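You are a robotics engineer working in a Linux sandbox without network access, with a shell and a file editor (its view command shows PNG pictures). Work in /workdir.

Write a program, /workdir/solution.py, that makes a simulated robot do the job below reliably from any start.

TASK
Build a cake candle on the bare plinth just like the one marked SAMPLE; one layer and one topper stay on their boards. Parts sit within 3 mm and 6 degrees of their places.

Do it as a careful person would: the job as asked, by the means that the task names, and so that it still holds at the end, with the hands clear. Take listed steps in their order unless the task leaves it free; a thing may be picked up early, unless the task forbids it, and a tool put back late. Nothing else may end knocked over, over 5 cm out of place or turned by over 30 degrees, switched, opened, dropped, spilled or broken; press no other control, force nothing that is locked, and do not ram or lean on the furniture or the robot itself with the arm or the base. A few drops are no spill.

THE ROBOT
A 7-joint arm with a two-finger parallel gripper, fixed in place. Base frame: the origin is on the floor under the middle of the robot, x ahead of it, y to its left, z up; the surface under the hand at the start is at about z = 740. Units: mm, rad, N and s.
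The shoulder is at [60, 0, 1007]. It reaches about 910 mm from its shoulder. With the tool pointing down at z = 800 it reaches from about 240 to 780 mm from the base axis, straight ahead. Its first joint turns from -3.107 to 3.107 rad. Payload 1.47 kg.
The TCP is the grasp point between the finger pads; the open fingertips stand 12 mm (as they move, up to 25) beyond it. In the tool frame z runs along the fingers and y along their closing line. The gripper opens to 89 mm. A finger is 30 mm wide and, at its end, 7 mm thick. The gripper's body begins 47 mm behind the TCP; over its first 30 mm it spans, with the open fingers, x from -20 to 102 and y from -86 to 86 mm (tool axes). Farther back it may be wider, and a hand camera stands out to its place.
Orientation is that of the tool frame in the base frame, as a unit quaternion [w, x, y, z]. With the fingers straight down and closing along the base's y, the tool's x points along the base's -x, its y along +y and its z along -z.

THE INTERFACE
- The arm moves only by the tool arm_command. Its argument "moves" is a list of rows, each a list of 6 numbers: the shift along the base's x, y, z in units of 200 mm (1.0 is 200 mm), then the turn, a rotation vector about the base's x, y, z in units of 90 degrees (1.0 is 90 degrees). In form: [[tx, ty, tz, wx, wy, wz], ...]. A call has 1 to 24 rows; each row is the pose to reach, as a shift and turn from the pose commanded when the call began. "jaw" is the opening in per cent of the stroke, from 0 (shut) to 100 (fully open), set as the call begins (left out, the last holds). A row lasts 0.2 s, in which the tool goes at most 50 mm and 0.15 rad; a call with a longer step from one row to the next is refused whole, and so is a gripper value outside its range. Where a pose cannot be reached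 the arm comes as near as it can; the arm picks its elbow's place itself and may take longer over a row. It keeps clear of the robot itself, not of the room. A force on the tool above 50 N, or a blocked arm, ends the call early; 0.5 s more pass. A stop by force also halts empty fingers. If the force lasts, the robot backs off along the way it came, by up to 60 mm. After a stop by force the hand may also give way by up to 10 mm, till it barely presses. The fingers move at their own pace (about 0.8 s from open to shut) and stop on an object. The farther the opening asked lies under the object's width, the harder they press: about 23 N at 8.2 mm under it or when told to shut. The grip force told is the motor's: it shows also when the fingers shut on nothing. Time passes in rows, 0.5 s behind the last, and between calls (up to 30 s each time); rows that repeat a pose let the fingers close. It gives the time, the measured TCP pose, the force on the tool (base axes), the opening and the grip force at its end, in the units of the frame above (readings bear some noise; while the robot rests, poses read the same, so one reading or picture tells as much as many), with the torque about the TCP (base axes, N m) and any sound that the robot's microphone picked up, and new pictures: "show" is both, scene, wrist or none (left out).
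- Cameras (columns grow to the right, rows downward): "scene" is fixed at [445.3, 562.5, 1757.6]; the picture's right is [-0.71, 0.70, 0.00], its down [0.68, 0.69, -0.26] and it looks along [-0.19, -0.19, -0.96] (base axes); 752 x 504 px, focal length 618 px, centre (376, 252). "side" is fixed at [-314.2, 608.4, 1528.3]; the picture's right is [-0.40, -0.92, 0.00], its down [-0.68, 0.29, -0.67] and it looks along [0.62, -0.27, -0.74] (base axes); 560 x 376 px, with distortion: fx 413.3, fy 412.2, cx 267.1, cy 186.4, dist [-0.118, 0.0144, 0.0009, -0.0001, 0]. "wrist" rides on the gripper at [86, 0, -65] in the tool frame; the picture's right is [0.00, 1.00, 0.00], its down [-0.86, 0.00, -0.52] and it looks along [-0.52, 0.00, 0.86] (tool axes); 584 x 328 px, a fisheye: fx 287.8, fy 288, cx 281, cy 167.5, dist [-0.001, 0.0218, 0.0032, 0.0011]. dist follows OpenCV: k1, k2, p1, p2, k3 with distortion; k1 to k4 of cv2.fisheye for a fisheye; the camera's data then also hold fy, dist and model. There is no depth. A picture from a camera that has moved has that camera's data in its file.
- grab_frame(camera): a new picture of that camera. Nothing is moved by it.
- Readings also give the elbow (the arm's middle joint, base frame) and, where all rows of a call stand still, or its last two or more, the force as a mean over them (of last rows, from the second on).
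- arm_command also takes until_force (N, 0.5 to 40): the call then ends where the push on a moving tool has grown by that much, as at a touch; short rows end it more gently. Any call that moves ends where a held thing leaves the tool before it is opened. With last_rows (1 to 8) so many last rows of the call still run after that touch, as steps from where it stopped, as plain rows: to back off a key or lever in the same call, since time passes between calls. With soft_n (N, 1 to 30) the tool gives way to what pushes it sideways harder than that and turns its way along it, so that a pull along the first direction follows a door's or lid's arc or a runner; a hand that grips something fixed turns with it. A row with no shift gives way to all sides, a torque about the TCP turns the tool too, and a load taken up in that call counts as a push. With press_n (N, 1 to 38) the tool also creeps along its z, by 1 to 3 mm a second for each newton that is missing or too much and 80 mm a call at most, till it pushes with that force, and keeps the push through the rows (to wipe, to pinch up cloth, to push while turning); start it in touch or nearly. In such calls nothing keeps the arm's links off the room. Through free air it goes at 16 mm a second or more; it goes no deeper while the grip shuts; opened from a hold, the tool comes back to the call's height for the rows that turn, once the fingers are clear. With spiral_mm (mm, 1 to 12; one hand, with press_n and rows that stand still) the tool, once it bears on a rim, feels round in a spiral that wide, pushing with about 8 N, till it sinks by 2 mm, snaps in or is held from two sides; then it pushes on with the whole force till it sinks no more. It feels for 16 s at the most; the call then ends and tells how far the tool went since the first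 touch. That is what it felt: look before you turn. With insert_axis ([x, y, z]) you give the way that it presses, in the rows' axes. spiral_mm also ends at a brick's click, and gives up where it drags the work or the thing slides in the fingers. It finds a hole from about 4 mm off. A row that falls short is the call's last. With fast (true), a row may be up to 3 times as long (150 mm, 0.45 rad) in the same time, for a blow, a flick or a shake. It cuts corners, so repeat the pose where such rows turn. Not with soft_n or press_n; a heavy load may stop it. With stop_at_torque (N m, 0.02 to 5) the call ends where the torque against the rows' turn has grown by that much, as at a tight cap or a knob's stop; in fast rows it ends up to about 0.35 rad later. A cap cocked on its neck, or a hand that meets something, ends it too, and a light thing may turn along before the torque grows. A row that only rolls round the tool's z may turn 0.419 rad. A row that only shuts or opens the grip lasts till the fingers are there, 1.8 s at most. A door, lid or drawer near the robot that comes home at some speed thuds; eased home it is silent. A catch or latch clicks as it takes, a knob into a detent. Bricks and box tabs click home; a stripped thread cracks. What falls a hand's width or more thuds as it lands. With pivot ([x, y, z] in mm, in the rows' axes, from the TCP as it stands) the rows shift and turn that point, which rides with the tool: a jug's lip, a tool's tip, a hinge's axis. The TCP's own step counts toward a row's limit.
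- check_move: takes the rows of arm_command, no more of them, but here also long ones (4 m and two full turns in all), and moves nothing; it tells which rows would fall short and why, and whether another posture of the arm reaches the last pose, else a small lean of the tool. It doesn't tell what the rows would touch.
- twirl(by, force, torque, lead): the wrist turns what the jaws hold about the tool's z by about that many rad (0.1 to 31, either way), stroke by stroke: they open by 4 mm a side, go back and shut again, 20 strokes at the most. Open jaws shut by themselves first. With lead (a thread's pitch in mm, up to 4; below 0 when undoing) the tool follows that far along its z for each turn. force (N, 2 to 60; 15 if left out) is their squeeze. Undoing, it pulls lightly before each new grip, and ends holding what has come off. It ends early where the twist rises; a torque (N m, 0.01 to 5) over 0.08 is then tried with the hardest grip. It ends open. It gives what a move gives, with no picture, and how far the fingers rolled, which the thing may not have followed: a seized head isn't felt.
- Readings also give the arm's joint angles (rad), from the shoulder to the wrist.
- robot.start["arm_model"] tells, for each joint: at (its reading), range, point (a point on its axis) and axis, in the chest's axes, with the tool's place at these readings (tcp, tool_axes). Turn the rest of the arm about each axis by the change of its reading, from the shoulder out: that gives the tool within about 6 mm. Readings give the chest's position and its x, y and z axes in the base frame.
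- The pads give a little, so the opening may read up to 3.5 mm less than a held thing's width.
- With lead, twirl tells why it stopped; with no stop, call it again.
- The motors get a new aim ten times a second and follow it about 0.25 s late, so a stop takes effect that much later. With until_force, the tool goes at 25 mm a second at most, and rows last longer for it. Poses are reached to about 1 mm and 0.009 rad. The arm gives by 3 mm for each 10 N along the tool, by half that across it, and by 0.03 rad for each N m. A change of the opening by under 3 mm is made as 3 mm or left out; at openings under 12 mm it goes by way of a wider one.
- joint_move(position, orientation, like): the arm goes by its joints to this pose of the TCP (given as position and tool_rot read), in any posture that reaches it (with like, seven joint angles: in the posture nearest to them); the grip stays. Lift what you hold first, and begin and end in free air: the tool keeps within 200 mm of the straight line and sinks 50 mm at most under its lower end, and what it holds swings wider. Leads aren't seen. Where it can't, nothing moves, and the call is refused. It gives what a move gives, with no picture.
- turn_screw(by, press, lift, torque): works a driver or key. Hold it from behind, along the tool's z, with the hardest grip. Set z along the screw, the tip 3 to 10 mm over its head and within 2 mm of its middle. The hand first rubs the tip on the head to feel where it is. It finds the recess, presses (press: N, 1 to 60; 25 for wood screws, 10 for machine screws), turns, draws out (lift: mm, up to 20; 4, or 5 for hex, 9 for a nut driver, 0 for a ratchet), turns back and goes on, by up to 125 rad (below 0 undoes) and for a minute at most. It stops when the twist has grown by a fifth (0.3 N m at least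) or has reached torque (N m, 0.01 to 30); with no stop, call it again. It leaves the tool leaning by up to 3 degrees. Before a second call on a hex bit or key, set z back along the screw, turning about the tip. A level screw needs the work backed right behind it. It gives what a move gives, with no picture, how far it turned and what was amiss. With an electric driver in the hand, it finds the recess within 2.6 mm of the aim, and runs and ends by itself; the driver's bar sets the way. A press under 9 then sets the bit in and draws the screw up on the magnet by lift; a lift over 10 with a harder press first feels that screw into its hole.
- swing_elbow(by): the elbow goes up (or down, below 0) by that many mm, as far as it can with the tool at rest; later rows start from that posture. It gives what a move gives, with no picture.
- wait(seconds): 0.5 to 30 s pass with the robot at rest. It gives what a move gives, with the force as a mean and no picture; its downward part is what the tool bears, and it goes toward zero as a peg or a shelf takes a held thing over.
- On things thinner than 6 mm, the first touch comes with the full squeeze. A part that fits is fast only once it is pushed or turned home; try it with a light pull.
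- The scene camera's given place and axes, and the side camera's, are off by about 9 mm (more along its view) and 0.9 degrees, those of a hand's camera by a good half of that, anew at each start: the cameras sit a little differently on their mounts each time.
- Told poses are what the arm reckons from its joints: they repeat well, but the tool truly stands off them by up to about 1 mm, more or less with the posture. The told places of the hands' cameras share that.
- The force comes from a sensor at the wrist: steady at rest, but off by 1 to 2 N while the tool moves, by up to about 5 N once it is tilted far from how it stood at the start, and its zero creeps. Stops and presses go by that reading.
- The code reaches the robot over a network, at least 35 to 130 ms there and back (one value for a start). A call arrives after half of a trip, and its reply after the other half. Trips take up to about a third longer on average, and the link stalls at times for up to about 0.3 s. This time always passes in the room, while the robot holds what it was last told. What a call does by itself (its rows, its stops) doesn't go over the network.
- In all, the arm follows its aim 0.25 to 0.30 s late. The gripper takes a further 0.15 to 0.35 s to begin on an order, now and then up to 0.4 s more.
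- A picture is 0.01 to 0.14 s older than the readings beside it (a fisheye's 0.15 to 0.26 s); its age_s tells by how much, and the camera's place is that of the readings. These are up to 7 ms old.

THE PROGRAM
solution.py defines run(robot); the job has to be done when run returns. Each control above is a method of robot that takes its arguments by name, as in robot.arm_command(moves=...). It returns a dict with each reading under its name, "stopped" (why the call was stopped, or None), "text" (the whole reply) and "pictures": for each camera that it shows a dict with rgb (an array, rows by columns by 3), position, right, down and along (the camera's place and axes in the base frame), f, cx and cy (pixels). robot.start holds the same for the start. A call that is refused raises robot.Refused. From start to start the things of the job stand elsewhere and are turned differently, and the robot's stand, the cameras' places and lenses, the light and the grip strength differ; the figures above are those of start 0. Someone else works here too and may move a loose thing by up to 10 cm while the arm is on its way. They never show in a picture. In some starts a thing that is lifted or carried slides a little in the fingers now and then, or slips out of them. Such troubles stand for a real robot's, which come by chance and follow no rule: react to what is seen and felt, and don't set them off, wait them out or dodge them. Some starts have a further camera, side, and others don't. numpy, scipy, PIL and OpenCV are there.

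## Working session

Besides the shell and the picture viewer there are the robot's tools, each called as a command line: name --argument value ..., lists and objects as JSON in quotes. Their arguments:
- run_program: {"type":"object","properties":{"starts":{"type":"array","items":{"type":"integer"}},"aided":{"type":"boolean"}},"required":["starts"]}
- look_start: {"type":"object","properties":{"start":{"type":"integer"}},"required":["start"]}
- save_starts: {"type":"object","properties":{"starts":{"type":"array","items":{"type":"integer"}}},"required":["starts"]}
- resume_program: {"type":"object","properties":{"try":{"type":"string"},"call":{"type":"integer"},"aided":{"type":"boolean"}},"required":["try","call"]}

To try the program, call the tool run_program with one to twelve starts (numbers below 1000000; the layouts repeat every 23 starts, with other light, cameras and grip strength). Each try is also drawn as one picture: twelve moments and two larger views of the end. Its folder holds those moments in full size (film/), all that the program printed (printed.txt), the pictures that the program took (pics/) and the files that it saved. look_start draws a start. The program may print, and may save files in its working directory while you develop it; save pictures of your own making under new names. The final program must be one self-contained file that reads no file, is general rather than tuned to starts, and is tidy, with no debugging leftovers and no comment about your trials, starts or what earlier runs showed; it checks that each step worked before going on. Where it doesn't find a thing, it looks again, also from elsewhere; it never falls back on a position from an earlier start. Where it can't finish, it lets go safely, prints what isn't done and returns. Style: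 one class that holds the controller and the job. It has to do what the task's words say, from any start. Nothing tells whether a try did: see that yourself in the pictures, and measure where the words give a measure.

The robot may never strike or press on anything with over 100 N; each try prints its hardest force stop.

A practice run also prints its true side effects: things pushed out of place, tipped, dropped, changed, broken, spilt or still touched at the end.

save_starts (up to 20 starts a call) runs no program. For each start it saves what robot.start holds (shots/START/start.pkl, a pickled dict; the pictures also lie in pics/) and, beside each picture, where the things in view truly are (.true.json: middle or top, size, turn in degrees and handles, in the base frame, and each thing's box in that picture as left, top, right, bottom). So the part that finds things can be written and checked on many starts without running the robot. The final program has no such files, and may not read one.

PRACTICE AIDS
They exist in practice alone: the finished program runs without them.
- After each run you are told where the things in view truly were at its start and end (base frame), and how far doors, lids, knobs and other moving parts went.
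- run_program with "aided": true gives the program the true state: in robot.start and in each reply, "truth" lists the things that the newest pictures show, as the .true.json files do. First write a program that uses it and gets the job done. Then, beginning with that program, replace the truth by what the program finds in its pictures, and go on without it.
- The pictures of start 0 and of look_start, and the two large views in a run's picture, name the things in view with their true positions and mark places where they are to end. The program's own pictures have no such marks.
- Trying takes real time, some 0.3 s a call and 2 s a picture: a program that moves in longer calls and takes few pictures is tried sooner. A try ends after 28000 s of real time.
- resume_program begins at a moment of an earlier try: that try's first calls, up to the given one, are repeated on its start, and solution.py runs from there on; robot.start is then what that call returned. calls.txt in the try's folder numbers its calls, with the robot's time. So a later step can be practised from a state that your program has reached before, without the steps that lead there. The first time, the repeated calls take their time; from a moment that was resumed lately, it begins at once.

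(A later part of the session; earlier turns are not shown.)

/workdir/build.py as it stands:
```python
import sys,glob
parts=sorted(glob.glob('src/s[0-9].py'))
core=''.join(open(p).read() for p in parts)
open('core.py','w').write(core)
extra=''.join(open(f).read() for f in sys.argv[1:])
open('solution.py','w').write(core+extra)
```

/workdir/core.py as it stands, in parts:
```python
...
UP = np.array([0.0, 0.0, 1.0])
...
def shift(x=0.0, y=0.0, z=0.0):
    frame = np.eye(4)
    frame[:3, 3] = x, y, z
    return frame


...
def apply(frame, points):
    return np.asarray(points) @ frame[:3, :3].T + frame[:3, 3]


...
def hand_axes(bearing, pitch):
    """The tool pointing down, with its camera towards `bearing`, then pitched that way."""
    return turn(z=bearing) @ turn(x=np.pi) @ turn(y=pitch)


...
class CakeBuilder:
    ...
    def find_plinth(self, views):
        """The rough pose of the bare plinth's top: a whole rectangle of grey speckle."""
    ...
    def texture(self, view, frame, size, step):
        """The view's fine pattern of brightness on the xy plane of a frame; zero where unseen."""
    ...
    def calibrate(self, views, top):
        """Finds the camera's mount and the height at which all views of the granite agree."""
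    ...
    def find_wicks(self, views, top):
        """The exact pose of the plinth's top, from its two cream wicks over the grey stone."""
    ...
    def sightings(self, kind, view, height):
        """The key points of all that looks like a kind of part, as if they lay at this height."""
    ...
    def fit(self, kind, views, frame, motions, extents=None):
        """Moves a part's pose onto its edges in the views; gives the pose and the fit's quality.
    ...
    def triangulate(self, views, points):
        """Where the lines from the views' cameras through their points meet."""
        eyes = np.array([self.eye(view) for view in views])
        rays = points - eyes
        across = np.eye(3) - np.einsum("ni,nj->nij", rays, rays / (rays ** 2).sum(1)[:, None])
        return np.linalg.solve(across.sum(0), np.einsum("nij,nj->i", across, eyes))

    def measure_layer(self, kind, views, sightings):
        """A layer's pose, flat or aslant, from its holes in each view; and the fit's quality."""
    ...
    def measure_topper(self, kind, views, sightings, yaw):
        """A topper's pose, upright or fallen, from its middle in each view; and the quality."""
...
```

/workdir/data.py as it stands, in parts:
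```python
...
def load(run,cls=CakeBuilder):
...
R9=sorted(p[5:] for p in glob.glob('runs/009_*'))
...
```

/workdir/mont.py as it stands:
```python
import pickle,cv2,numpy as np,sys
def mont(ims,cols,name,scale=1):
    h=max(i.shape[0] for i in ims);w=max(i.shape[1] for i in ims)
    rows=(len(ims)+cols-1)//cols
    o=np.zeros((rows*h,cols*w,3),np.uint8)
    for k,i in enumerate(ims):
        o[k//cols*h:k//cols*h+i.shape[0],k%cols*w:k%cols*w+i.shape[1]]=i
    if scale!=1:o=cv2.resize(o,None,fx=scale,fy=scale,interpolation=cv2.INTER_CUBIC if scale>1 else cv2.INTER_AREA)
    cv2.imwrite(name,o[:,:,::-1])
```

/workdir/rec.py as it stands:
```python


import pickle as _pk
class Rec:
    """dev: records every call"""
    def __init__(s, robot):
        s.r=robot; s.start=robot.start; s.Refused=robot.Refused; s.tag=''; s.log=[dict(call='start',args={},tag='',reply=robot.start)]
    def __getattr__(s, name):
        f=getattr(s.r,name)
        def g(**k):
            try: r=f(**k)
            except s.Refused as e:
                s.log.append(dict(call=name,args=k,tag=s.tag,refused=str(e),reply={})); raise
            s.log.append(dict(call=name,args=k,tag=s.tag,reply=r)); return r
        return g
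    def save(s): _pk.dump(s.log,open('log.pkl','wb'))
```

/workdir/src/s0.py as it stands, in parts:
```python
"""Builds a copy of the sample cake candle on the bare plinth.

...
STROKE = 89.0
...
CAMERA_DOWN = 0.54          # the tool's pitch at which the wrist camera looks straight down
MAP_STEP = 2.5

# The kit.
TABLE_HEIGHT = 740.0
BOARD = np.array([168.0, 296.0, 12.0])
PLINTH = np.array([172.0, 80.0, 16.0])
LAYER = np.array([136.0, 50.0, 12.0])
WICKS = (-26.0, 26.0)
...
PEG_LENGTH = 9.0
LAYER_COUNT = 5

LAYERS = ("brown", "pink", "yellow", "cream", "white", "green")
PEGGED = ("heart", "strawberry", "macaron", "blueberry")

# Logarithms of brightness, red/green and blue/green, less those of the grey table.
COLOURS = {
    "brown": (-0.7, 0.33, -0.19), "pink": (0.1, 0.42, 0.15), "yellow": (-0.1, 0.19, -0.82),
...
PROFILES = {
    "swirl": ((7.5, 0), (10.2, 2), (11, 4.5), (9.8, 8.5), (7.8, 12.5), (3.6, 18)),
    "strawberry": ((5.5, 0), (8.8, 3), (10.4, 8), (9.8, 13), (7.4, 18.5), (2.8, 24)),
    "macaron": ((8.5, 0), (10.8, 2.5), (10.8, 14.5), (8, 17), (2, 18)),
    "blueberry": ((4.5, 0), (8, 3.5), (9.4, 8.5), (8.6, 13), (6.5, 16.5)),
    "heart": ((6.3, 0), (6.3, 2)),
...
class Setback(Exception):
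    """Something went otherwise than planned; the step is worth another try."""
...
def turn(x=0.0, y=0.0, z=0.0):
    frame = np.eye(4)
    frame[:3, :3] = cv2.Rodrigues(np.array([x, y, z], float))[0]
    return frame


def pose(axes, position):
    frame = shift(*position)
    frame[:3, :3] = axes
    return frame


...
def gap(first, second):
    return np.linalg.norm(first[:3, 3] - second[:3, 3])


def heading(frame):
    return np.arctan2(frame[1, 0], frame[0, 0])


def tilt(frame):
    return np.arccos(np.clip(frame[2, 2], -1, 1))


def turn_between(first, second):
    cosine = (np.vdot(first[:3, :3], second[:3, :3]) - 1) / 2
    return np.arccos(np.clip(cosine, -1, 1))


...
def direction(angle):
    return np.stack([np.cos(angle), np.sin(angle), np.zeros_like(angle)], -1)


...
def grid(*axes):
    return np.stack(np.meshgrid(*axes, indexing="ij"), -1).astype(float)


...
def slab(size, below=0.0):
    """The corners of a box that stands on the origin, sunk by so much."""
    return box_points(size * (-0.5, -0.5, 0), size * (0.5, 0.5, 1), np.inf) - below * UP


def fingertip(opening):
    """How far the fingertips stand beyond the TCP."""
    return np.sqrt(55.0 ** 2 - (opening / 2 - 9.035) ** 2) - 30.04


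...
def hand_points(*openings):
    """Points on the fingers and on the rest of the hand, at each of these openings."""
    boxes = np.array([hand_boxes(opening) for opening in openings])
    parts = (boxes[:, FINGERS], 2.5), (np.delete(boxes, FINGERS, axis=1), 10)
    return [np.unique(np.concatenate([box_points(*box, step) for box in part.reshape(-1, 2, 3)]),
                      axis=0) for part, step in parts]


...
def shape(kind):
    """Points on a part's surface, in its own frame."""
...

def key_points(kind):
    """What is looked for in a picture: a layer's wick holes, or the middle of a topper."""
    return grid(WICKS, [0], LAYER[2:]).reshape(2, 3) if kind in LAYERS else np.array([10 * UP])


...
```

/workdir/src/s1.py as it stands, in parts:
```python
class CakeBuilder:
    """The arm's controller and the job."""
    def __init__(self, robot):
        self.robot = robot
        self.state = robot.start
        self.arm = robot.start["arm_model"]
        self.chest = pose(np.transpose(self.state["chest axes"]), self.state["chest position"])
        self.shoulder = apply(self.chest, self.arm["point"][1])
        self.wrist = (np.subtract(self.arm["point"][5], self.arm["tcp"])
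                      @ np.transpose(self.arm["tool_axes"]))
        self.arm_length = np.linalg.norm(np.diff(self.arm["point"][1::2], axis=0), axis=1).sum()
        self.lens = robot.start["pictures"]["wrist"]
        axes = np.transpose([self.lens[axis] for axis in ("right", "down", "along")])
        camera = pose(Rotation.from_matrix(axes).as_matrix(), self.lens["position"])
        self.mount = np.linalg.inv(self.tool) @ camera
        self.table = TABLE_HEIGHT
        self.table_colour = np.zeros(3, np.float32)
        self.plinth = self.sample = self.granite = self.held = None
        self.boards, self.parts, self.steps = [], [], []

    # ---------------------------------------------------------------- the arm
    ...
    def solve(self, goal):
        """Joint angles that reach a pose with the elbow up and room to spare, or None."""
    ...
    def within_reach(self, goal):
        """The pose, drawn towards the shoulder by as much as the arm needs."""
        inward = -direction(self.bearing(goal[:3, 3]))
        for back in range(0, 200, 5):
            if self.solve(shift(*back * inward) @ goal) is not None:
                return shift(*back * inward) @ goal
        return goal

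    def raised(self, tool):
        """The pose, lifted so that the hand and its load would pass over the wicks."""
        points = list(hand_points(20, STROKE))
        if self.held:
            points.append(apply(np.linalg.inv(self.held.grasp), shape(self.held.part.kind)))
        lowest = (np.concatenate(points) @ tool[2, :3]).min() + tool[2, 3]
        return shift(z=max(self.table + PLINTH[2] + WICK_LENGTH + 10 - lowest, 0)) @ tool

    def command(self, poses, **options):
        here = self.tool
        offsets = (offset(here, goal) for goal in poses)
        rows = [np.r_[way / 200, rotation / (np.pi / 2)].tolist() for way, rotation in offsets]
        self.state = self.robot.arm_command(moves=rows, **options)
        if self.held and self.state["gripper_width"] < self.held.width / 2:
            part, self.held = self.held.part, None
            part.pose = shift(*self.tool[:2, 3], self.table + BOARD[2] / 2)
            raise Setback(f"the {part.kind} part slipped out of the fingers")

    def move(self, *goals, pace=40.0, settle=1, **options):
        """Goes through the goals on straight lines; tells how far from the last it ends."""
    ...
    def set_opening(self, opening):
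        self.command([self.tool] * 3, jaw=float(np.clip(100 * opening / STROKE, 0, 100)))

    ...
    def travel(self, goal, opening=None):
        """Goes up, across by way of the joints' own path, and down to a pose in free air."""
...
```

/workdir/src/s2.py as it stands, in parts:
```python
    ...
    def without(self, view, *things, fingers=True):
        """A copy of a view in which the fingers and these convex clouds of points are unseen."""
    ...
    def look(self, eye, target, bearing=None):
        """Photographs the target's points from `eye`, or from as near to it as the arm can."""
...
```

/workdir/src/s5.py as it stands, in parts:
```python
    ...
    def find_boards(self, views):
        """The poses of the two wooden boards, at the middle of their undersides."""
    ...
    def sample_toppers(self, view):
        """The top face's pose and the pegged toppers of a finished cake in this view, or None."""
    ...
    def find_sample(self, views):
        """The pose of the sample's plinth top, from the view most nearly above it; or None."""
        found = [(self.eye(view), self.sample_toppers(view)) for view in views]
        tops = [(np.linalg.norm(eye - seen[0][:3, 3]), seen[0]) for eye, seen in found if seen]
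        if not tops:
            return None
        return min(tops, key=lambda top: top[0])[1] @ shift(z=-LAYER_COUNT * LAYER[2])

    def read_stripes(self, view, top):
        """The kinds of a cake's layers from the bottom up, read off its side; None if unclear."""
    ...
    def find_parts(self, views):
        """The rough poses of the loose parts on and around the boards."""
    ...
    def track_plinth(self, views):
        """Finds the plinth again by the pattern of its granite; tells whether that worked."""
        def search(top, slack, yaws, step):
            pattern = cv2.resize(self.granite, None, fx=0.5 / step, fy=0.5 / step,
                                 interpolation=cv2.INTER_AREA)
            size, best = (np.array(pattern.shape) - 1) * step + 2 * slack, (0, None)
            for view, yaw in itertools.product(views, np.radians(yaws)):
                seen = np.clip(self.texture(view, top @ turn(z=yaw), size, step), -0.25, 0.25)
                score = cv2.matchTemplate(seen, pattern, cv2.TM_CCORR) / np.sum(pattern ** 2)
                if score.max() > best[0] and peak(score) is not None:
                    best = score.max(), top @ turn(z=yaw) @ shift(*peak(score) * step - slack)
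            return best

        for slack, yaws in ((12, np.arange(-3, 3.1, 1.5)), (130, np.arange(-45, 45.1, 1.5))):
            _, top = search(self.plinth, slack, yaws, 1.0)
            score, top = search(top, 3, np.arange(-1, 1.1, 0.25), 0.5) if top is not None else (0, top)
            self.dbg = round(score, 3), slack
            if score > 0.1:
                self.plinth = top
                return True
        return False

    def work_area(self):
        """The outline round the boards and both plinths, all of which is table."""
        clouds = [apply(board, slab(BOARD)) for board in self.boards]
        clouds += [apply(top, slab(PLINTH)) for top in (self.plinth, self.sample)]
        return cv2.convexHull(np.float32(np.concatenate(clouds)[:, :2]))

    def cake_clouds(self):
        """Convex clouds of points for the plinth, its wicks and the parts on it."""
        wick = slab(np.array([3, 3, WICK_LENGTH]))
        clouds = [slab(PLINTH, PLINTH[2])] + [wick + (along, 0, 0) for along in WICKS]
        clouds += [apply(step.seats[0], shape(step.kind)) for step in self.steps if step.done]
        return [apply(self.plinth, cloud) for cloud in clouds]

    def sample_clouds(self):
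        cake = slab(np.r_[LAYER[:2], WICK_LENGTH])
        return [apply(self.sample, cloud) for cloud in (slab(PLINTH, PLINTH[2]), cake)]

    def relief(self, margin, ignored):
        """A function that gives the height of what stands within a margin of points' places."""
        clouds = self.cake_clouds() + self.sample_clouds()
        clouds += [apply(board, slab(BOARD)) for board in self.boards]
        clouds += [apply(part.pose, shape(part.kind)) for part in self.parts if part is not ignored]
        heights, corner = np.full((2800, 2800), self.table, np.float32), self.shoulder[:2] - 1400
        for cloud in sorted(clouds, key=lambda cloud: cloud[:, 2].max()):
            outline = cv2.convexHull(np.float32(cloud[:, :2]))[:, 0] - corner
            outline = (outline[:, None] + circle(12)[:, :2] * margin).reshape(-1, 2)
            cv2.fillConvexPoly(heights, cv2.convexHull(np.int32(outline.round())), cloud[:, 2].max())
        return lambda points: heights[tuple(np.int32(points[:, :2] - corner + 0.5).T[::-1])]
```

```bash
cd /workdir && python3 - <<'E'
s=open('src/s1.py').read()
a=s.index("        self.wrist = (np");b=s.index("        self.lens = robot")
s=s[:a]+'''        x, y, z = self.arm["tool_axes"] @ np.subtract(self.arm["point"][5], self.arm["tcp"])
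        links = np.linalg.norm(np.diff(self.arm["point"][1::2], axis=0), axis=1)
        self.wrist, self.arm_length = z * UP, links.sum() + np.hypot(x, y)
'''+s[b:]
open('src/s1.py','w').write(s)
E
python3 build.py && python3 - <<'E'
from data import *
b,V,K=load(R9[0]); print(b.wrist,b.arm_length,b.shoulder); L=b.arm_length; b.arm_length=2000
for z,h,p in ((777,2.4,0),(822,2.4,0),(880,2.4,0),(777,.93,.55),(777,.93,.3),(835,2.5,1.57),(835,2.0,1.57),(835,3.0,1.57),(835,1.5,1.57),(835,1.2,1.57),(880,.93,-.3)):
    rs=[r for r in range(300,960,4) if b.solve(shift(60+r*.6,r*.8,z)@hand_axes(h,p)) is not None]
    if not rs: print(z,h,p,'none'); continue
    r=max(rs); g=shift(60+r*.6,r*.8,z)@hand_axes(h,p); print(z,h,p,min(rs),r,len(rs)*4,np.linalg.norm(apply(g,b.wrist)-b.shoulder).round(),b.solve(g))
t=time.time(); [b.solve(shift(400,400,800)@hand_axes(1,0)) for _ in range(20)]; print((time.time()-t)/20); t=time.time(); [b.solve(shift(600,600,800)@hand_axes(1,0)) for _ in range(20)]; print((time.time()-t)/20)
E
```

```text
[  -0.     -0.   -246.76] 724.7668619054386 [  59.9    0.  1007. ]
777 2.4 0 300 716 420 716.0 [ 0.93  1.19  0.    0.73 -0.    1.23 -1.47]
822 2.4 0 300 712 416 715.0 [ 0.93  1.11  0.    0.75 -0.    1.29 -1.47]
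880 2.4 0 300 704 408 714.0 [ 0.93  1.02  0.    0.74 -0.    1.38 -1.47]
777 0.93 0.55 780 832 56 703.0 [ 0.93  1.32  0.    0.71  0.    0.56 -0.01]
777 0.93 0.3 604 784 184 711.0 [ 0.93  1.23  0.    0.75  0.    0.86 -0.  ]
835 2.5 1.57 452 640 192 708.0 [ 0.52  1.43  0.    0.7   1.34  1.91 -2.17]
835 2.0 1.57 564 772 212 710.0 [ 0.63  1.42  0.    0.73  1.68  1.41 -2.16]
835 3.0 1.57 412 512 104 689.0 [ 0.53  1.43  0.    0.68  1.    2.31 -2.33]
835 1.5 1.57 740 860 124 688.0 [ 0.79  1.4   0.    0.73  2.12  0.87 -2.33]
835 1.2 1.57 872 880 12 668.0 [ 0.88  1.4   0.    0.69  2.55  0.6  -2.64]
880 0.93 -0.3 300 628 332 709.0 [ 0.93  1.03  0.    0.69 -0.    1.72 -0.  ]
0.0014041781425476075
0.01879221200942993
```

```bash
cd /workdir && python3 - <<'E'
s=open('src/s0.py').read()
s=s.replace('''def key_points(kind):''','''def spins(kind):
    """The turns about its own axis that leave a part looking the same."""
    count = 2 if kind in LAYERS or kind == "heart" else 24
    return [turn(z=angle) for angle in np.arange(count) * 2 * np.pi / count]


@functools.lru_cache(None)
def grips(kind):
    """The ways to hold a part, the safest first: its width there, and the tool in its frame."""
    places, pitches = [0], np.arange(-4, 9) * 0.2
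    if kind in LAYERS:
        faces = [(LAYER[1], LAYER[2] / 2, 0)]
        places, pitches = np.arange(-45, 46, 15), np.arange(-2, 5) * 0.15
    elif kind == "heart":
        faces = [(12, 13, 0), (23, 17, np.pi / 2)]
    else:
        radius, height = max(PROFILES[kind])
        faces = [(2 * radius, height, 0)]
    ways = []
    for (width, height, spin), along, pitch, aside, depth in itertools.product(
            faces, places, pitches, (0, -5, 5, -9, 9, -12, 12), (10, 7.5, 6, 4.5, 3)):
        pad = min(15 - abs(aside), depth)
        cost = 2 * abs(pitch) + abs(along) / 25 + 6 / pad + abs(aside) / 50 + spin
        grasp = shift(along, 0, height) @ hand_axes(spin, pitch)
        ways.append((cost, width, grasp @ shift(-aside, 0, depth - fingertip(width))))
    return [way[1:] for way in sorted(ways, key=lambda way: way[0])]


def key_points(kind):''')
s=s.replace('''LAYER_COUNT = 5
''','''LAYER_COUNT = 5

# Tolerances of the job, and how often a part is tried.
PLACE_ERROR = 3.0
TURN_ERROR = np.radians(6)
TRIES = 8
''')
s=s.replace('''MAP_STEP = 2.5
''','''MAP_STEP = 2.5
APPROACH = 45.0             # the length of the guarded way down to a part
TOUCH = 7.0                 # the force, in N, that ends a guarded move
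PICK_PLAY, RELEASE_PLAY = 14.0, 7.0     # how much wider than a part the fingers open
''')
open('src/s0.py','w').write(s)
E
cat > src/s6.py <<'E'
    # ---------------------------------------------------------------- looking around

    def survey(self, wide):
        """Views straight down over the area that the room's fixed camera watches."""
        scene = self.robot.start["pictures"]["scene"]
        along = np.array(scene["along"])
        middle = self.bearing(scene["position"] + along * (self.table - scene["position"][2]) / along[2])
        radii, bearings = SURVEYS[wide]
        views = []
        for row, radius in enumerate(radii):
            for bearing in middle + np.array(bearings[::(-1) ** row]):
                spot = np.r_[self.shoulder[:2], self.table] + radius * direction(bearing)
                views.append(self.without(self.look(spot + 310 * UP, [spot])))
        return views

    def study_plinth(self, survey):
        """Locates the bare plinth and calibrates the camera on it; tells whether that worked."""
        score, top = self.find_plinth(survey)
        if score < 0.35:
            return False
        centre, views = top[:3, 3], []
        for swing, back, aside, height in PLINTH_VIEWS:
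            bearing = self.bearing(centre) + swing
            eye = centre + apply(turn(z=bearing), (back, aside, height))
            views.append(self.look(eye, [centre], bearing))
        top = self.calibrate(views + survey, top)
        self.plinth = None if top is None else self.find_wicks(views, top)
        if self.plinth is None:
            return False
        self.table = self.plinth[2, 3] - PLINTH[2]
        patterns = [self.texture(view, self.plinth, PLINTH[:2] - 8, 0.5) for view in views]
        self.granite = np.clip(np.median(patterns, 0), -0.25, 0.25)
        return True

    def study_sample(self):
        """Reads the sample from beside it, and lists the steps that copy it."""
        cake = apply(self.sample, slab(LAYER * (1, 1, LAYER_COUNT + 2)))
        near = -np.sign(self.sample[:3, 1] @ direction(self.bearing(self.sample[:3, 3])))
        for aside in (150 * near, -150 * near, 190 * near, 110 * near):
            view = self.look(apply(self.sample, (0, aside, 230)), cake)
            seen = self.sample_toppers(view)
            layers = seen and self.read_stripes(view, seen[0])
            if layers:
                break
        else:
            raise Setback("the sample could not be read")
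        top, toppers = seen
        way = 1 if top[:3, 0] @ self.plinth[:3, 0] > 0 else -1
        places = [(kind, 0, level) for level, kind in enumerate(layers)]
        places += [(kind, way * along, LAYER_COUNT) for kind, along in zip(toppers, PEG_HOLES)]
        places += [("swirl", along, LAYER_COUNT) for along in WICKS]
        self.steps = [Record(kind=kind, done=False,
                             seats=[shift(along, 0, level * LAYER[2]) @ spin for spin in spins(kind)])
                      for kind, along, level in places]
        print("The sample, from the bottom up:", ", ".join(layers + list(toppers)))

    def take_stock(self, wanted=None):
        """Finds where everything stands; looks again from elsewhere while something is missing."""
        views, missing = [], None
        for wide in (False, True):
            views += self.survey(wide)
            if self.granite is None:
                self.table_colour = np.median(
                    [view.image[40:170:4, 100:-100:4] for view in views], (0, 1, 2))
            if not (self.study_plinth(views) if self.granite is None else self.track_plinth(views)):
                missing = "the plinth"
                continue
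            others = [self.without(view, *self.cake_clouds()) for view in views]
            boards, sample = self.find_boards(views), self.find_sample(others)
            if len(boards) < 2 or sample is None:
                missing = "the sample" if sample is None else "a board"
                continue
            self.boards, self.sample = boards, sample
            self.parts = self.find_parts([self.without(view, np.concatenate(self.sample_clouds()))
                                          for view in others])
            if wanted is None or any(part.kind == wanted for part in self.parts):
                return
            missing = f"the {wanted} part"
        raise Setback(f"{missing} was not found")

    def inspect(self, part):
        """Measures a part from two views above its supposed place; tells whether it is there."""
        kind, keys = part.kind, apply(part.pose, key_points(part.kind))
        middle = keys.mean(0)
        aside = 70 * direction(self.bearing(middle) + np.pi / 2)
        views = [self.look(middle + side * aside + 215 * UP, keys) for side in (-1, 1)]
        if gap(part.pose, self.plinth) < 110 and not self.track_plinth(views):
            return False
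        twins = [apply(self.plinth @ step.seats[0], shape(kind) * 1.2)
                 for step in self.steps if step.done and step.kind == kind]
        views = [self.without(view, np.concatenate(self.sample_clouds()), *twins) for view in views]
        seen = [self.sightings(kind, view, middle[2])[:1 if kind in LAYERS else 4] for view in views]
        results = []
        for pair in [(keys, keys), *itertools.product(*seen)]:
            centres = np.mean(pair, 1)
            place = self.triangulate(views, centres)
            if np.linalg.norm(place - middle) < 130 and np.linalg.norm(np.diff(centres, axis=0)) < 70:
                frame, quality = (self.measure_layer(kind, views, pair) if kind in LAYERS else
                                  self.measure_topper(kind, views, pair, heading(part.pose)))
                self.note("measured", kind, round(quality, 2), self.dbg, frame[:3, 3].round(1))
                if quality > 0.55:
                    results.append((quality - gap(frame, part.pose) / 300, frame))
        if results:
            part.pose = max(results, key=lambda result: result[0])[1]
            self.settle(part)
        return bool(results)

    def settle(self, part):
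        """Corrects a part's measured height to that of the surface that it evidently rests on."""
        points = apply(part.pose, shape(part.kind))
        ground = self.relief(0, part, wicks=False)(points).max()
        levels = [points[:, 2].min()] + [part.pose[2, 3]] * bool(tilt(part.pose) < 0.01)
        error = min(np.subtract(levels, ground), key=abs)
        if abs(error) < 4.5:
            part.pose = shift(z=-error) @ part.pose

    def still_there(self, part):
        """Checks from close by that a part has not been moved since it was measured."""
        view = self.without(self.photograph())
        level = np.c_[part.pose[:2, :3], np.zeros((2, 3))]
        frame, quality = self.fit(part.kind, [view], part.pose, level)
        self.note("close", part.kind, round(quality, 2), (frame - part.pose)[:3, 3].round(1))
        return quality > 0.35 and gap(frame, part.pose) < 4

E
cat > src/s7.py <<'E'
    # ---------------------------------------------------------------- planning

    def headroom(self, part):
        """A function that tells how far a tool pose must rise to clear all but this part."""
        reliefs = self.relief(1.5, part), self.relief(7, part)

        def lift(tool, openings, allowed=0.0):
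            needed = 0.0
            for points, relief, spare in zip(hand_points(*openings), reliefs, (1.4, 4)):
                points = apply(tool, points)
                needed = max(needed, (relief(points) - points[:, 2]).max() + spare)
                if needed > allowed:
                    return None
            return needed
        return lift

    def placing(self, hold, sites, start, lift):
        """The tool pose that leaves the part at one of the sites, and how far the part then slides."""
        kind = hold.part.kind
        slide = 24 if kind in LAYERS else 3 if kind in PEGGED else 15
        goals = [site @ hold.grasp for site in sites]
        for goal in sorted(goals, key=lambda goal: turn_between(goal, start) + gap(goal, start) / 200):
            rise = lift(goal, (hold.width, hold.width + RELEASE_PLAY), slide)
            if rise is not None:
                goal = shift(z=rise) @ goal
                if all(self.solve(way) is not None for way in (goal, self.raised(goal, hold))):
                    return goal, rise
        return None

    def plan(self, part, sites):
        """A hold by which the part can be both taken and left at one of the sites; or None."""
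        lift, outward = self.headroom(part), hand_axes(self.bearing(part.pose[:3, 3]), 0)
        frames = [part.pose @ spin for spin in spins(part.kind)]
        for play, (width, grasp) in itertools.product((PICK_PLAY, RELEASE_PLAY), grips(part.kind)):
            tools = [frame @ grasp for frame in frames]
            tools = [tool for tool in tools if tool[2, 2] < -0.7 and abs(tool[2, 1]) < 0.55]
            for tool in sorted(tools, key=lambda t: turn_between(t, outward) + 9 * abs(t[2, 1])):
                up = UP - tool[:3, 1] * tool[2, 1]
                above = shift(*APPROACH * up) @ tool
                if (lift(tool, (width, width + play)) is not None
                        and all(self.solve(way) is not None for way in (above, tool))):
                    hold = Record(part=part, width=width, play=play, grasp=grasp, taken=tool,
                                  above=above)
                    if self.placing(hold, sites, tool, lift):
                        return hold
                    break
        return None

    def free_sites(self, part, lean=0.0):
        """Poses in which the part would rest on bare table, well within reach."""
        relief, area, points = self.relief(22, part), self.work_area(), shape(part.kind)
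        rest = turn(x=lean) @ shift(z=0)
        rest = shift(z=self.table - apply(rest, points)[:, 2].min()) @ rest
        sites = []
        for x, y in grid(*map(np.arange, area.min(0)[0], area.max(0)[0], (25, 25))).reshape(-1, 2):
            if 380 < np.hypot(*self.shoulder[:2] - (x, y)) < 660:
                for angle in np.radians(range(0, 360, 30)):
                    site = shift(x, y) @ turn(z=angle) @ rest
                    cloud = apply(site, points)
                    inside = min(cv2.pointPolygonTest(area, tuple(point[:2]), True)
                                 for point in cloud[::len(cloud) // 12])
                    if inside > 0 and relief(cloud).max() < self.table + 1:
                        sites.append(site)
        return sites[::len(sites) // 300 + 1]

    # ---------------------------------------------------------------- handling

    def pick(self, part, sites):
        """Takes a part up so that it can be left at one of the sites; False if there is no way."""
        hold = self.plan(part, sites)
        if hold is None:
            return False
        self.note("pick", part.kind, hold.grasp[:3, 3].round(1), round(np.pi - tilt(hold.grasp), 2))
        self.travel(hold.above, hold.width + hold.play)
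        if not self.still_there(part):
            raise Setback(f"the {part.kind} part has been moved")
        if self.move(hold.taken, pace=8, until_force=TOUCH) > 3:
            raise Setback(f"something is in the way at the {part.kind} part")
        self.set_opening(0)
        if abs(self.state["gripper_width"] - hold.width) > 4:
            self.set_opening(hold.width + hold.play)
            raise Setback(f"the {part.kind} part was not gripped properly")
        self.held = hold
        if self.move(hold.above, pace=20, settle=0) > 5:
            raise Setback(f"the {part.kind} part did not come free")
        return True

    def lower(self, goal, slide=0.0):
        """Lowers the held part till it touches; tells how far above the goal that was."""
        self.move(goal if slide else shift(z=-2) @ goal, pace=8, until_force=TOUCH)
        return self.tool[2, 3] - goal[2, 3]

    def release(self):
        hold, self.held = self.held, None
        self.set_opening(hold.width + RELEASE_PLAY)
        self.rise()

    def put_on_cake(self, seats):
        """Threads or plugs the held part into one of these seats, given in the plinth's frame."""
        def placing():
            sites = [self.plinth @ seat for seat in seats]
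            found = self.placing(hold, sites, self.tool, self.headroom(hold.part))
            if found is None:
                raise Setback(f"the {kind} part cannot be brought to its place")
            return found

        hold, kind = self.held, self.held.part.kind
        goal, _ = placing()
        self.watch_plinth(goal)
        goal, slide = placing()
        self.travel(self.raised(goal))
        short = self.lower(goal, slide)
        self.note("lowered", kind, round(short, 1), round(slide, 1))
        allowed = 4 if kind in PEGGED else 9
        if short > allowed and kind not in LAYERS:
            self.command([self.tool] * 2, press_n=10, spiral_mm=5, insert_axis=[0, 0, -1])
            short = self.lower(pose(self.tool[:3, :3], [*self.tool[:2, 3], goal[2, 3]]), slide)
            self.note("spiral", round(short, 1))
            allowed += 3
        if short > allowed:
            raise Setback(f"the {kind} part did not go down to its seat")
        hold.part.pose = goal @ np.linalg.inv(hold.grasp)
        hold.part.pose[2, 3] -= slide
        self.release()

    def watch_plinth(self, goal):
        """Checks the plinth's place from beside the goal, where the held part doesn't hide it."""
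        over = self.raised(goal)
        upright = hand_axes(heading(over @ turn(y=-np.pi / 4)), 0) if over[2, 2] > -0.85 else over
        sides = [115 * side * upright[:3, 1] for side in (-1, 1)]
        for aside in sorted(sides, key=lambda aside: gap(shift(*aside) @ over, self.tool)):
            beside = pose(upright[:3, :3], over[:3, 3] + aside)
            self.travel(self.within_reach(self.raised(beside)))
            found = self.track_plinth([self.photograph()])
            self.note("plinth", self.dbg, self.plinth[:2, 3].round(1))
            if found:
                return
        raise Setback("the plinth is no longer where it was")

    def set_aside(self, part, lean=0.0):
        """Moves a part to a free place on the table; False if there is no way."""
        sites = self.free_sites(part, lean)
        if not self.pick(part, sites):
            return False
        goal, slide = self.placing(self.held, sites, self.held.taken, self.headroom(part))
        self.travel(shift(z=20) @ goal)
        if self.lower(goal, slide) > 8:
            raise Setback(f"something is in the way of the {part.kind} part")
        part.pose = shift(z=-slide) @ goal @ np.linalg.inv(self.held.grasp)
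        self.release()
        return True

    def make_room(self, part):
        """Sets aside what hems a part in, and slides a layer that is too far away into reach."""
        away = part.pose[:3, 1] * np.sign(part.pose[:3, 1] @ direction(self.bearing(part.pose[:3, 3])))
        way = 0
        while part.kind in LAYERS and way < 150 and self.solve(
                shift(*(8 - way) * away + 70 * UP) @ part.pose @ turn(x=np.pi)) is None:
            way += 5
        cloud = apply(part.pose, shape(part.kind))[:, :2]
        path = cv2.convexHull(np.float32(np.r_[cloud, cloud - way * away[:2]]))
        needed = [step.kind for step in self.steps if not step.done]
        for other in self.parts:
            distance = -max(cv2.pointPolygonTest(path, tuple(point[:2]), True)
                            for point in apply(other.pose, shape(other.kind)))
            if other is not part and other.kind in needed and distance < 18:
                if not (self.inspect(other) and self.set_aside(other)):
                    raise Setback(f"the {other.kind} part is in the way")
                return
        if not way:
            raise Setback(f"the {part.kind} part cannot be gripped")
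        self.slide_in(part, away, way)

    def slide_in(self, part, away, way):
        """Hooks the open fingers behind a layer and draws it so far towards the arm."""
        opening, lift = 60, self.headroom(None)
        for pitch, behind in itertools.product(np.arange(0.3, 0.75, 0.05), range(28, 42, 2)):
            hook = hand_axes(np.arctan2(away[1], away[0]), pitch) @ shift(15, 0, -fingertip(opening))
            hook = shift(*part.pose[:3, 3] + behind * away + 4 * UP) @ hook
            above = shift(z=APPROACH) @ hook
            if (lift(shift(*-1.5 * away) @ hook, (opening,)) is not None
                    and all(self.solve(goal) is not None for goal in (above, hook))):
                break
        else:
            raise Setback(f"the {part.kind} part is out of reach")
        self.note("hook", round(pitch, 2), behind, way)
        self.travel(above, opening)
        if self.move(hook, pace=8, until_force=TOUCH) > 3:
            raise Setback(f"something is in the way behind the {part.kind} part")
        play = behind - LAYER[1] / 2 - 8 * np.tan(pitch)
        short = self.move(shift(*-(way + play) * away) @ hook, pace=8, until_force=TOUCH)
        part.pose = shift(*(short - way) * away) @ part.pose
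        self.move(shift(*4 * away + 15 * UP) @ self.tool, settle=0)

    def let_go(self):
        """Puts what the hand holds back where it was taken, and lifts the hand clear."""
        if self.held:
            self.travel(self.held.above)
            self.lower(self.held.taken)
            self.release()
        self.rise()

E
cat > src/s8.py <<'E'
    # ---------------------------------------------------------------- the job

    def is_seated(self, part, step):
        seat = self.plinth @ step.seats[0]
        x, y, z = apply(np.linalg.inv(seat), part.pose[:3, 3])
        turned = min(turn_between(seat @ spin, part.pose) for spin in spins(part.kind))
        self.note("seat", part.kind, np.round([x, y, z, np.degrees(turned)], 1))
        turned = turned if len(step.seats) == 2 else tilt(part.pose)
        return np.hypot(x, y) < PLACE_ERROR and abs(z) < PLACE_ERROR and turned < TURN_ERROR

    def advance(self, part, step):
        """Brings a part to its seat, or else into a state from which that will be easier."""
        choices = [step.seats]
        fallen = tilt(part.pose) > 0.6
        if fallen and part.kind in PEGGED:
            taken = [other.seats[0][0, 3] for other in self.steps[LAYER_COUNT:] if other.done]
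            choices.append([shift(along, 0, LAYER_COUNT * LAYER[2]) @ spin
                            for along in PEG_HOLES if along not in taken for spin in spins("swirl")])
        for seats in choices:
            if self.pick(part, [self.plinth @ seat for seat in seats]):
                return self.put_on_cake(seats)
        leans = [0.0] + [np.pi / 2] * bool(tilt(part.pose) > 2)
        if not any(self.set_aside(part, lean) for lean in leans):
            self.make_room(part)

    def add(self, step):
        """Works on one part till the pictures show it in its seat."""
        part = None
        for _ in range(TRIES):
            try:
                self.let_go()
                if part is None or not self.inspect(part):
                    part = self.fetch(step, part is not None)
                if self.is_seated(part, step):
                    self.parts = [other for other in self.parts if other is not part]
                    step.done = True
                    return
                self.advance(part, step)
            except (Setback, self.robot.Refused) as setback:
                print(f"Trying again: {setback}.")
        raise Setback(f"the {step.kind} part could not be put in its place")

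    def fetch(self, step, lost):
        """The nearest loose part of a step's kind, freshly measured."""
        for again in ([True] if lost else [False, True]):
            if again:
                self.take_stock(step.kind)
            parts = [part for part in self.parts if part.kind == step.kind]
            for part in sorted(parts, key=lambda part: gap(part.pose, self.tool)):
                if self.inspect(part):
                    return part
        raise Setback(f"the {step.kind} part was not found")

    def build(self):
        try:
            self.take_stock()
            self.study_sample()
            for step in self.steps:
                self.add(step)
            print("The cake candle is finished.")
        except (Setback, self.robot.Refused) as setback:
            left = [step.kind for step in self.steps if not step.done] or ["all parts"]
            print(f"Stopped: {setback}. Not in place: {', '.join(left)}.")
            self.let_go()

    def note(self, *words):
        pass


def run(robot):
    CakeBuilder(robot).build()
E
python3 - <<'E'
import os; os.chdir('/workdir')
s=open('src/s0.py').read()
s=s.replace('''# Tolerances of''','''# Where the camera goes: distances and bearings of the usual and of a wider survey, and the views
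# of the plinth as a turn of the hand and the camera's place ahead of, beside and above it.
SURVEYS = ((410, 545, 680), (-0.6, 0.0, 0.6)), ((470, 610, 750), (0.9, 0.3, -0.3, -0.9))
PLINTH_VIEWS = ((0.0, 0, 70, 225), (-1.2, 115, 0, 195), (-2.4, 120, 0, 200), (0.0, 165, 0, 200),
                (0.0, 0, -70, 225), (1.2, 52, 0, 215), (2.4, 115, 0, 195))

# Tolerances of''')
open('src/s0.py','w').write(s)
s=open('src/s1.py').read()
s=s.replace('''    def raised(self, tool):''','''    def raised(self, tool, hold=None):''').replace('''        points = list(hand_points(20, STROKE))
        if self.held:
            points.append(apply(np.linalg.inv(self.held.grasp), shape(self.held.part.kind)))
''','''        points, hold = list(hand_points(20, STROKE)), hold or self.held
        if hold:
            points.append(apply(np.linalg.inv(hold.grasp), shape(hold.part.kind)))
''').replace("self.boards, self.parts, self.steps = [], [], []","self.boards, self.parts, self.steps = [], [], []\n        self.dbg2 = []")
open('src/s1.py','w').write(s)
s=open('src/s5.py').read()
s=s.replace('''    def cake_clouds(self):''','''    def cake_clouds(self, wicks=True):''').replace("[wick + (along, 0, 0) for along in WICKS]","[wick + (along, 0, 0) for along in WICKS if wicks]").replace("def relief(self, margin, ignored):","def relief(self, margin, ignored, wicks=True):").replace("clouds = self.cake_clouds() + self.sample_clouds()","clouds = self.cake_clouds(wicks) + self.sample_clouds()")
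open('src/s5.py','w').write(s)
E
cat > dev.py <<'E'


import traceback as _tb, time as _time
class Dev(CakeBuilder):
    def note(self, *words):
        self.robot.notes.append('%4d %s' % (len(self.robot.log)-1, ' '.join(str(np.round(w,2).tolist()) if isinstance(w,np.ndarray) else str(w) for w in words).replace('np.float64','').replace('np.float32','')))
        self.robot.log[-1].setdefault('after',[]).append(self.robot.notes[-1])
    def photograph(self):
        v=super().photograph()
        self.robot.log[-1]['mem']=_pk.dumps({k:getattr(self,k) for k in('mount','table','table_colour','plinth','sample','boards','parts','steps','held')})
        return v
def run(robot):
    r=Rec(robot); r.notes=[]; b=Dev(r); t=_time.process_time()
    try: b.build()
    except Exception: print(_tb.format_exc()[-700:])
    finally:
        r.log[0]['granite']=b.granite; r.save(); open('notes.txt','w').write('\n'.join(r.notes)+'\n')
        print('t',b.state['time'],'cpu',round(_time.process_time()-t),'calls',len(r.log))
E
python3 build.py rec.py dev.py && python3 -c "import solution"
```

```text
(no output)
```

run_program --starts '[117,121]'

```text
start 117: the program ran to its end; ended at 472 s after 305 calls; force stops 0; side effects: none; picture: runs/011_start117/film.png
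truly, at the start (base frame, mm): cake plinth middle [390.0, 507.0, 791.0], turned -55.0 degrees; brown wax layer middle [616.0, 313.0, 758.0], turned -47.0 degrees; pink wax layer middle [498.0, 204.0, 758.0], turned -47.0 degrees; yellow wax layer middle [149.0, 616.0, 758.0], turned -23.0 degrees; cream wax layer middle [557.0, 258.0, 758.0], turned -47.0 degrees; white wax layer middle [181.0, 690.0, 758.0], turned -23.0 degrees; cream swirl middle [123.0, 556.0, 761.0], turned -23.0 degrees; cream swirl middle [450.0, 160.0, 761.0], turned -47.0 degrees; wax macaron middle [485.0, 121.0, 756.0], turned -47.0 degrees; wax heart middle [414.0, 198.0, 759.0], turned -47.0 degrees; wax strawberry middle [75.0, 576.0, 759.0], turned -23.0 degrees; wax blueberry middle [171.0, 535.0, 756.0], turned -23.0 degrees
truly, at the end (base frame, mm): cake plinth middle [390.0, 507.0, 791.0], turned -55.0 degrees; brown wax layer middle [390.0, 507.0, 762.0], turned -55.0 degrees; pink wax layer middle [390.0, 507.0, 774.0], turned -55.0 degrees; yellow wax layer middle [390.0, 508.0, 786.0], turned -55.0 degrees; cream wax layer middle [390.0, 508.0, 798.0], turned -55.0 degrees; white wax layer middle [390.0, 507.0, 810.0], turned -55.0 degrees; cream swirl middle [405.0, 486.0, 825.0], turned 10.0 degrees; cream swirl middle [376.0, 528.0, 825.0], turned -121.0 degrees; wax macaron middle [360.0, 550.0, 820.0], turned -103.0 degrees; wax heart middle [390.0, 507.0, 823.0], turned -55.0 degrees; wax strawberry middle [421.0, 465.0, 823.0], turned -18.0 degrees; wax blueberry middle [171.0, 535.0, 756.0], turned -23.0 degrees; strawberry layer board middle [167.0, 659.0, 751.0], turned -23.0 degrees; sample cake candle middle [540.0, 564.0, 791.0], turned -20.0 degrees;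 green wax layer middle [212.0, 764.0, 758.0], turned -23.0 degrees; macaron layer board middle [532.0, 235.0, 751.0], turned -47.0 degrees
The sample, from the bottom up: brown, pink, yellow, cream, white, heart, strawberry, macaron
Trying again: the pink part slipped out of the fingers.
Trying again: the heart part slipped out of the fingers.
The cake candle is finished.
t 472.4 cpu 30 calls 306

start 121: the program ran to its end; ended at 424 s after 283 calls; force stops 0; side effects: none; picture: runs/011_start121/film.png
truly, at the start (base frame, mm): cake plinth middle [263.0, 412.0, 791.0], turned -141.0 degrees; brown wax layer middle [581.0, 360.0, 758.0], turned -44.0 degrees; pink wax layer middle [470.0, 245.0, 758.0], turned -44.0 degrees; yellow wax layer middle [147.0, 579.0, 758.0], turned -40.0 degrees; cream wax layer middle [526.0, 303.0, 758.0], turned -44.0 degrees; white wax layer middle [198.0, 641.0, 758.0], turned -40.0 degrees; cream swirl middle [105.0, 529.0, 761.0], turned -40.0 degrees; cream swirl middle [424.0, 198.0, 761.0], turned -44.0 degrees; wax macaron middle [461.0, 162.0, 756.0], turned -44.0 degrees; wax heart middle [386.0, 234.0, 759.0], turned -44.0 degrees; wax strawberry middle [65.0, 562.0, 759.0], turned -40.0 degrees; wax blueberry middle [145.0, 495.0, 756.0], turned -39.0 degrees; strawberry layer board middle [176.0, 615.0, 751.0], turned -40.0 degrees; green wax layer middle [249.0, 703.0, 758.0], turned -40.0 degrees
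truly, at the end (base frame, mm): cake plinth middle [263.0, 410.0, 791.0], turned -143.0 degrees; brown wax layer middle [263.0, 410.0, 762.0], turned 37.0 degrees; pink wax layer middle [264.0, 410.0, 774.0], turned 37.0 degrees; yellow wax layer middle [263.0, 410.0, 786.0], turned -143.0 degrees; cream wax layer middle [264.0, 410.0, 798.0], turned 37.0 degrees; white wax layer middle [263.0, 410.0, 810.0], turned -143.0 degrees; cream swirl middle [242.0, 394.0, 825.0], turned -92.0 degrees; cream swirl middle [284.0, 425.0, 825.0], turned -36.0 degrees; wax macaron middle [305.0, 442.0, 820.0], turned -37.0 degrees; wax heart middle [264.0, 410.0, 823.0], turned 36.0 degrees; wax strawberry middle [221.0, 379.0, 823.0], turned -60.0 degrees; wax blueberry middle [145.0, 495.0, 756.0], turned -39.0 degrees; strawberry layer board middle [176.0, 615.0, 751.0], turned -39.0 degrees; green wax layer middle [249.0, 703.0, 758.0], turned -39.0 degrees; macaron layer board middle [502.0, 278.0, 751.0], turned -44.0 degrees; sample cake candle middle [492.0, 576.0, 791.0], turned -70.0 degrees
The sample, from the bottom up: brown, pink, yellow, cream, white, heart, strawberry, macaron
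The cake candle is finished.
t 424.0 cpu 29 calls 284
```

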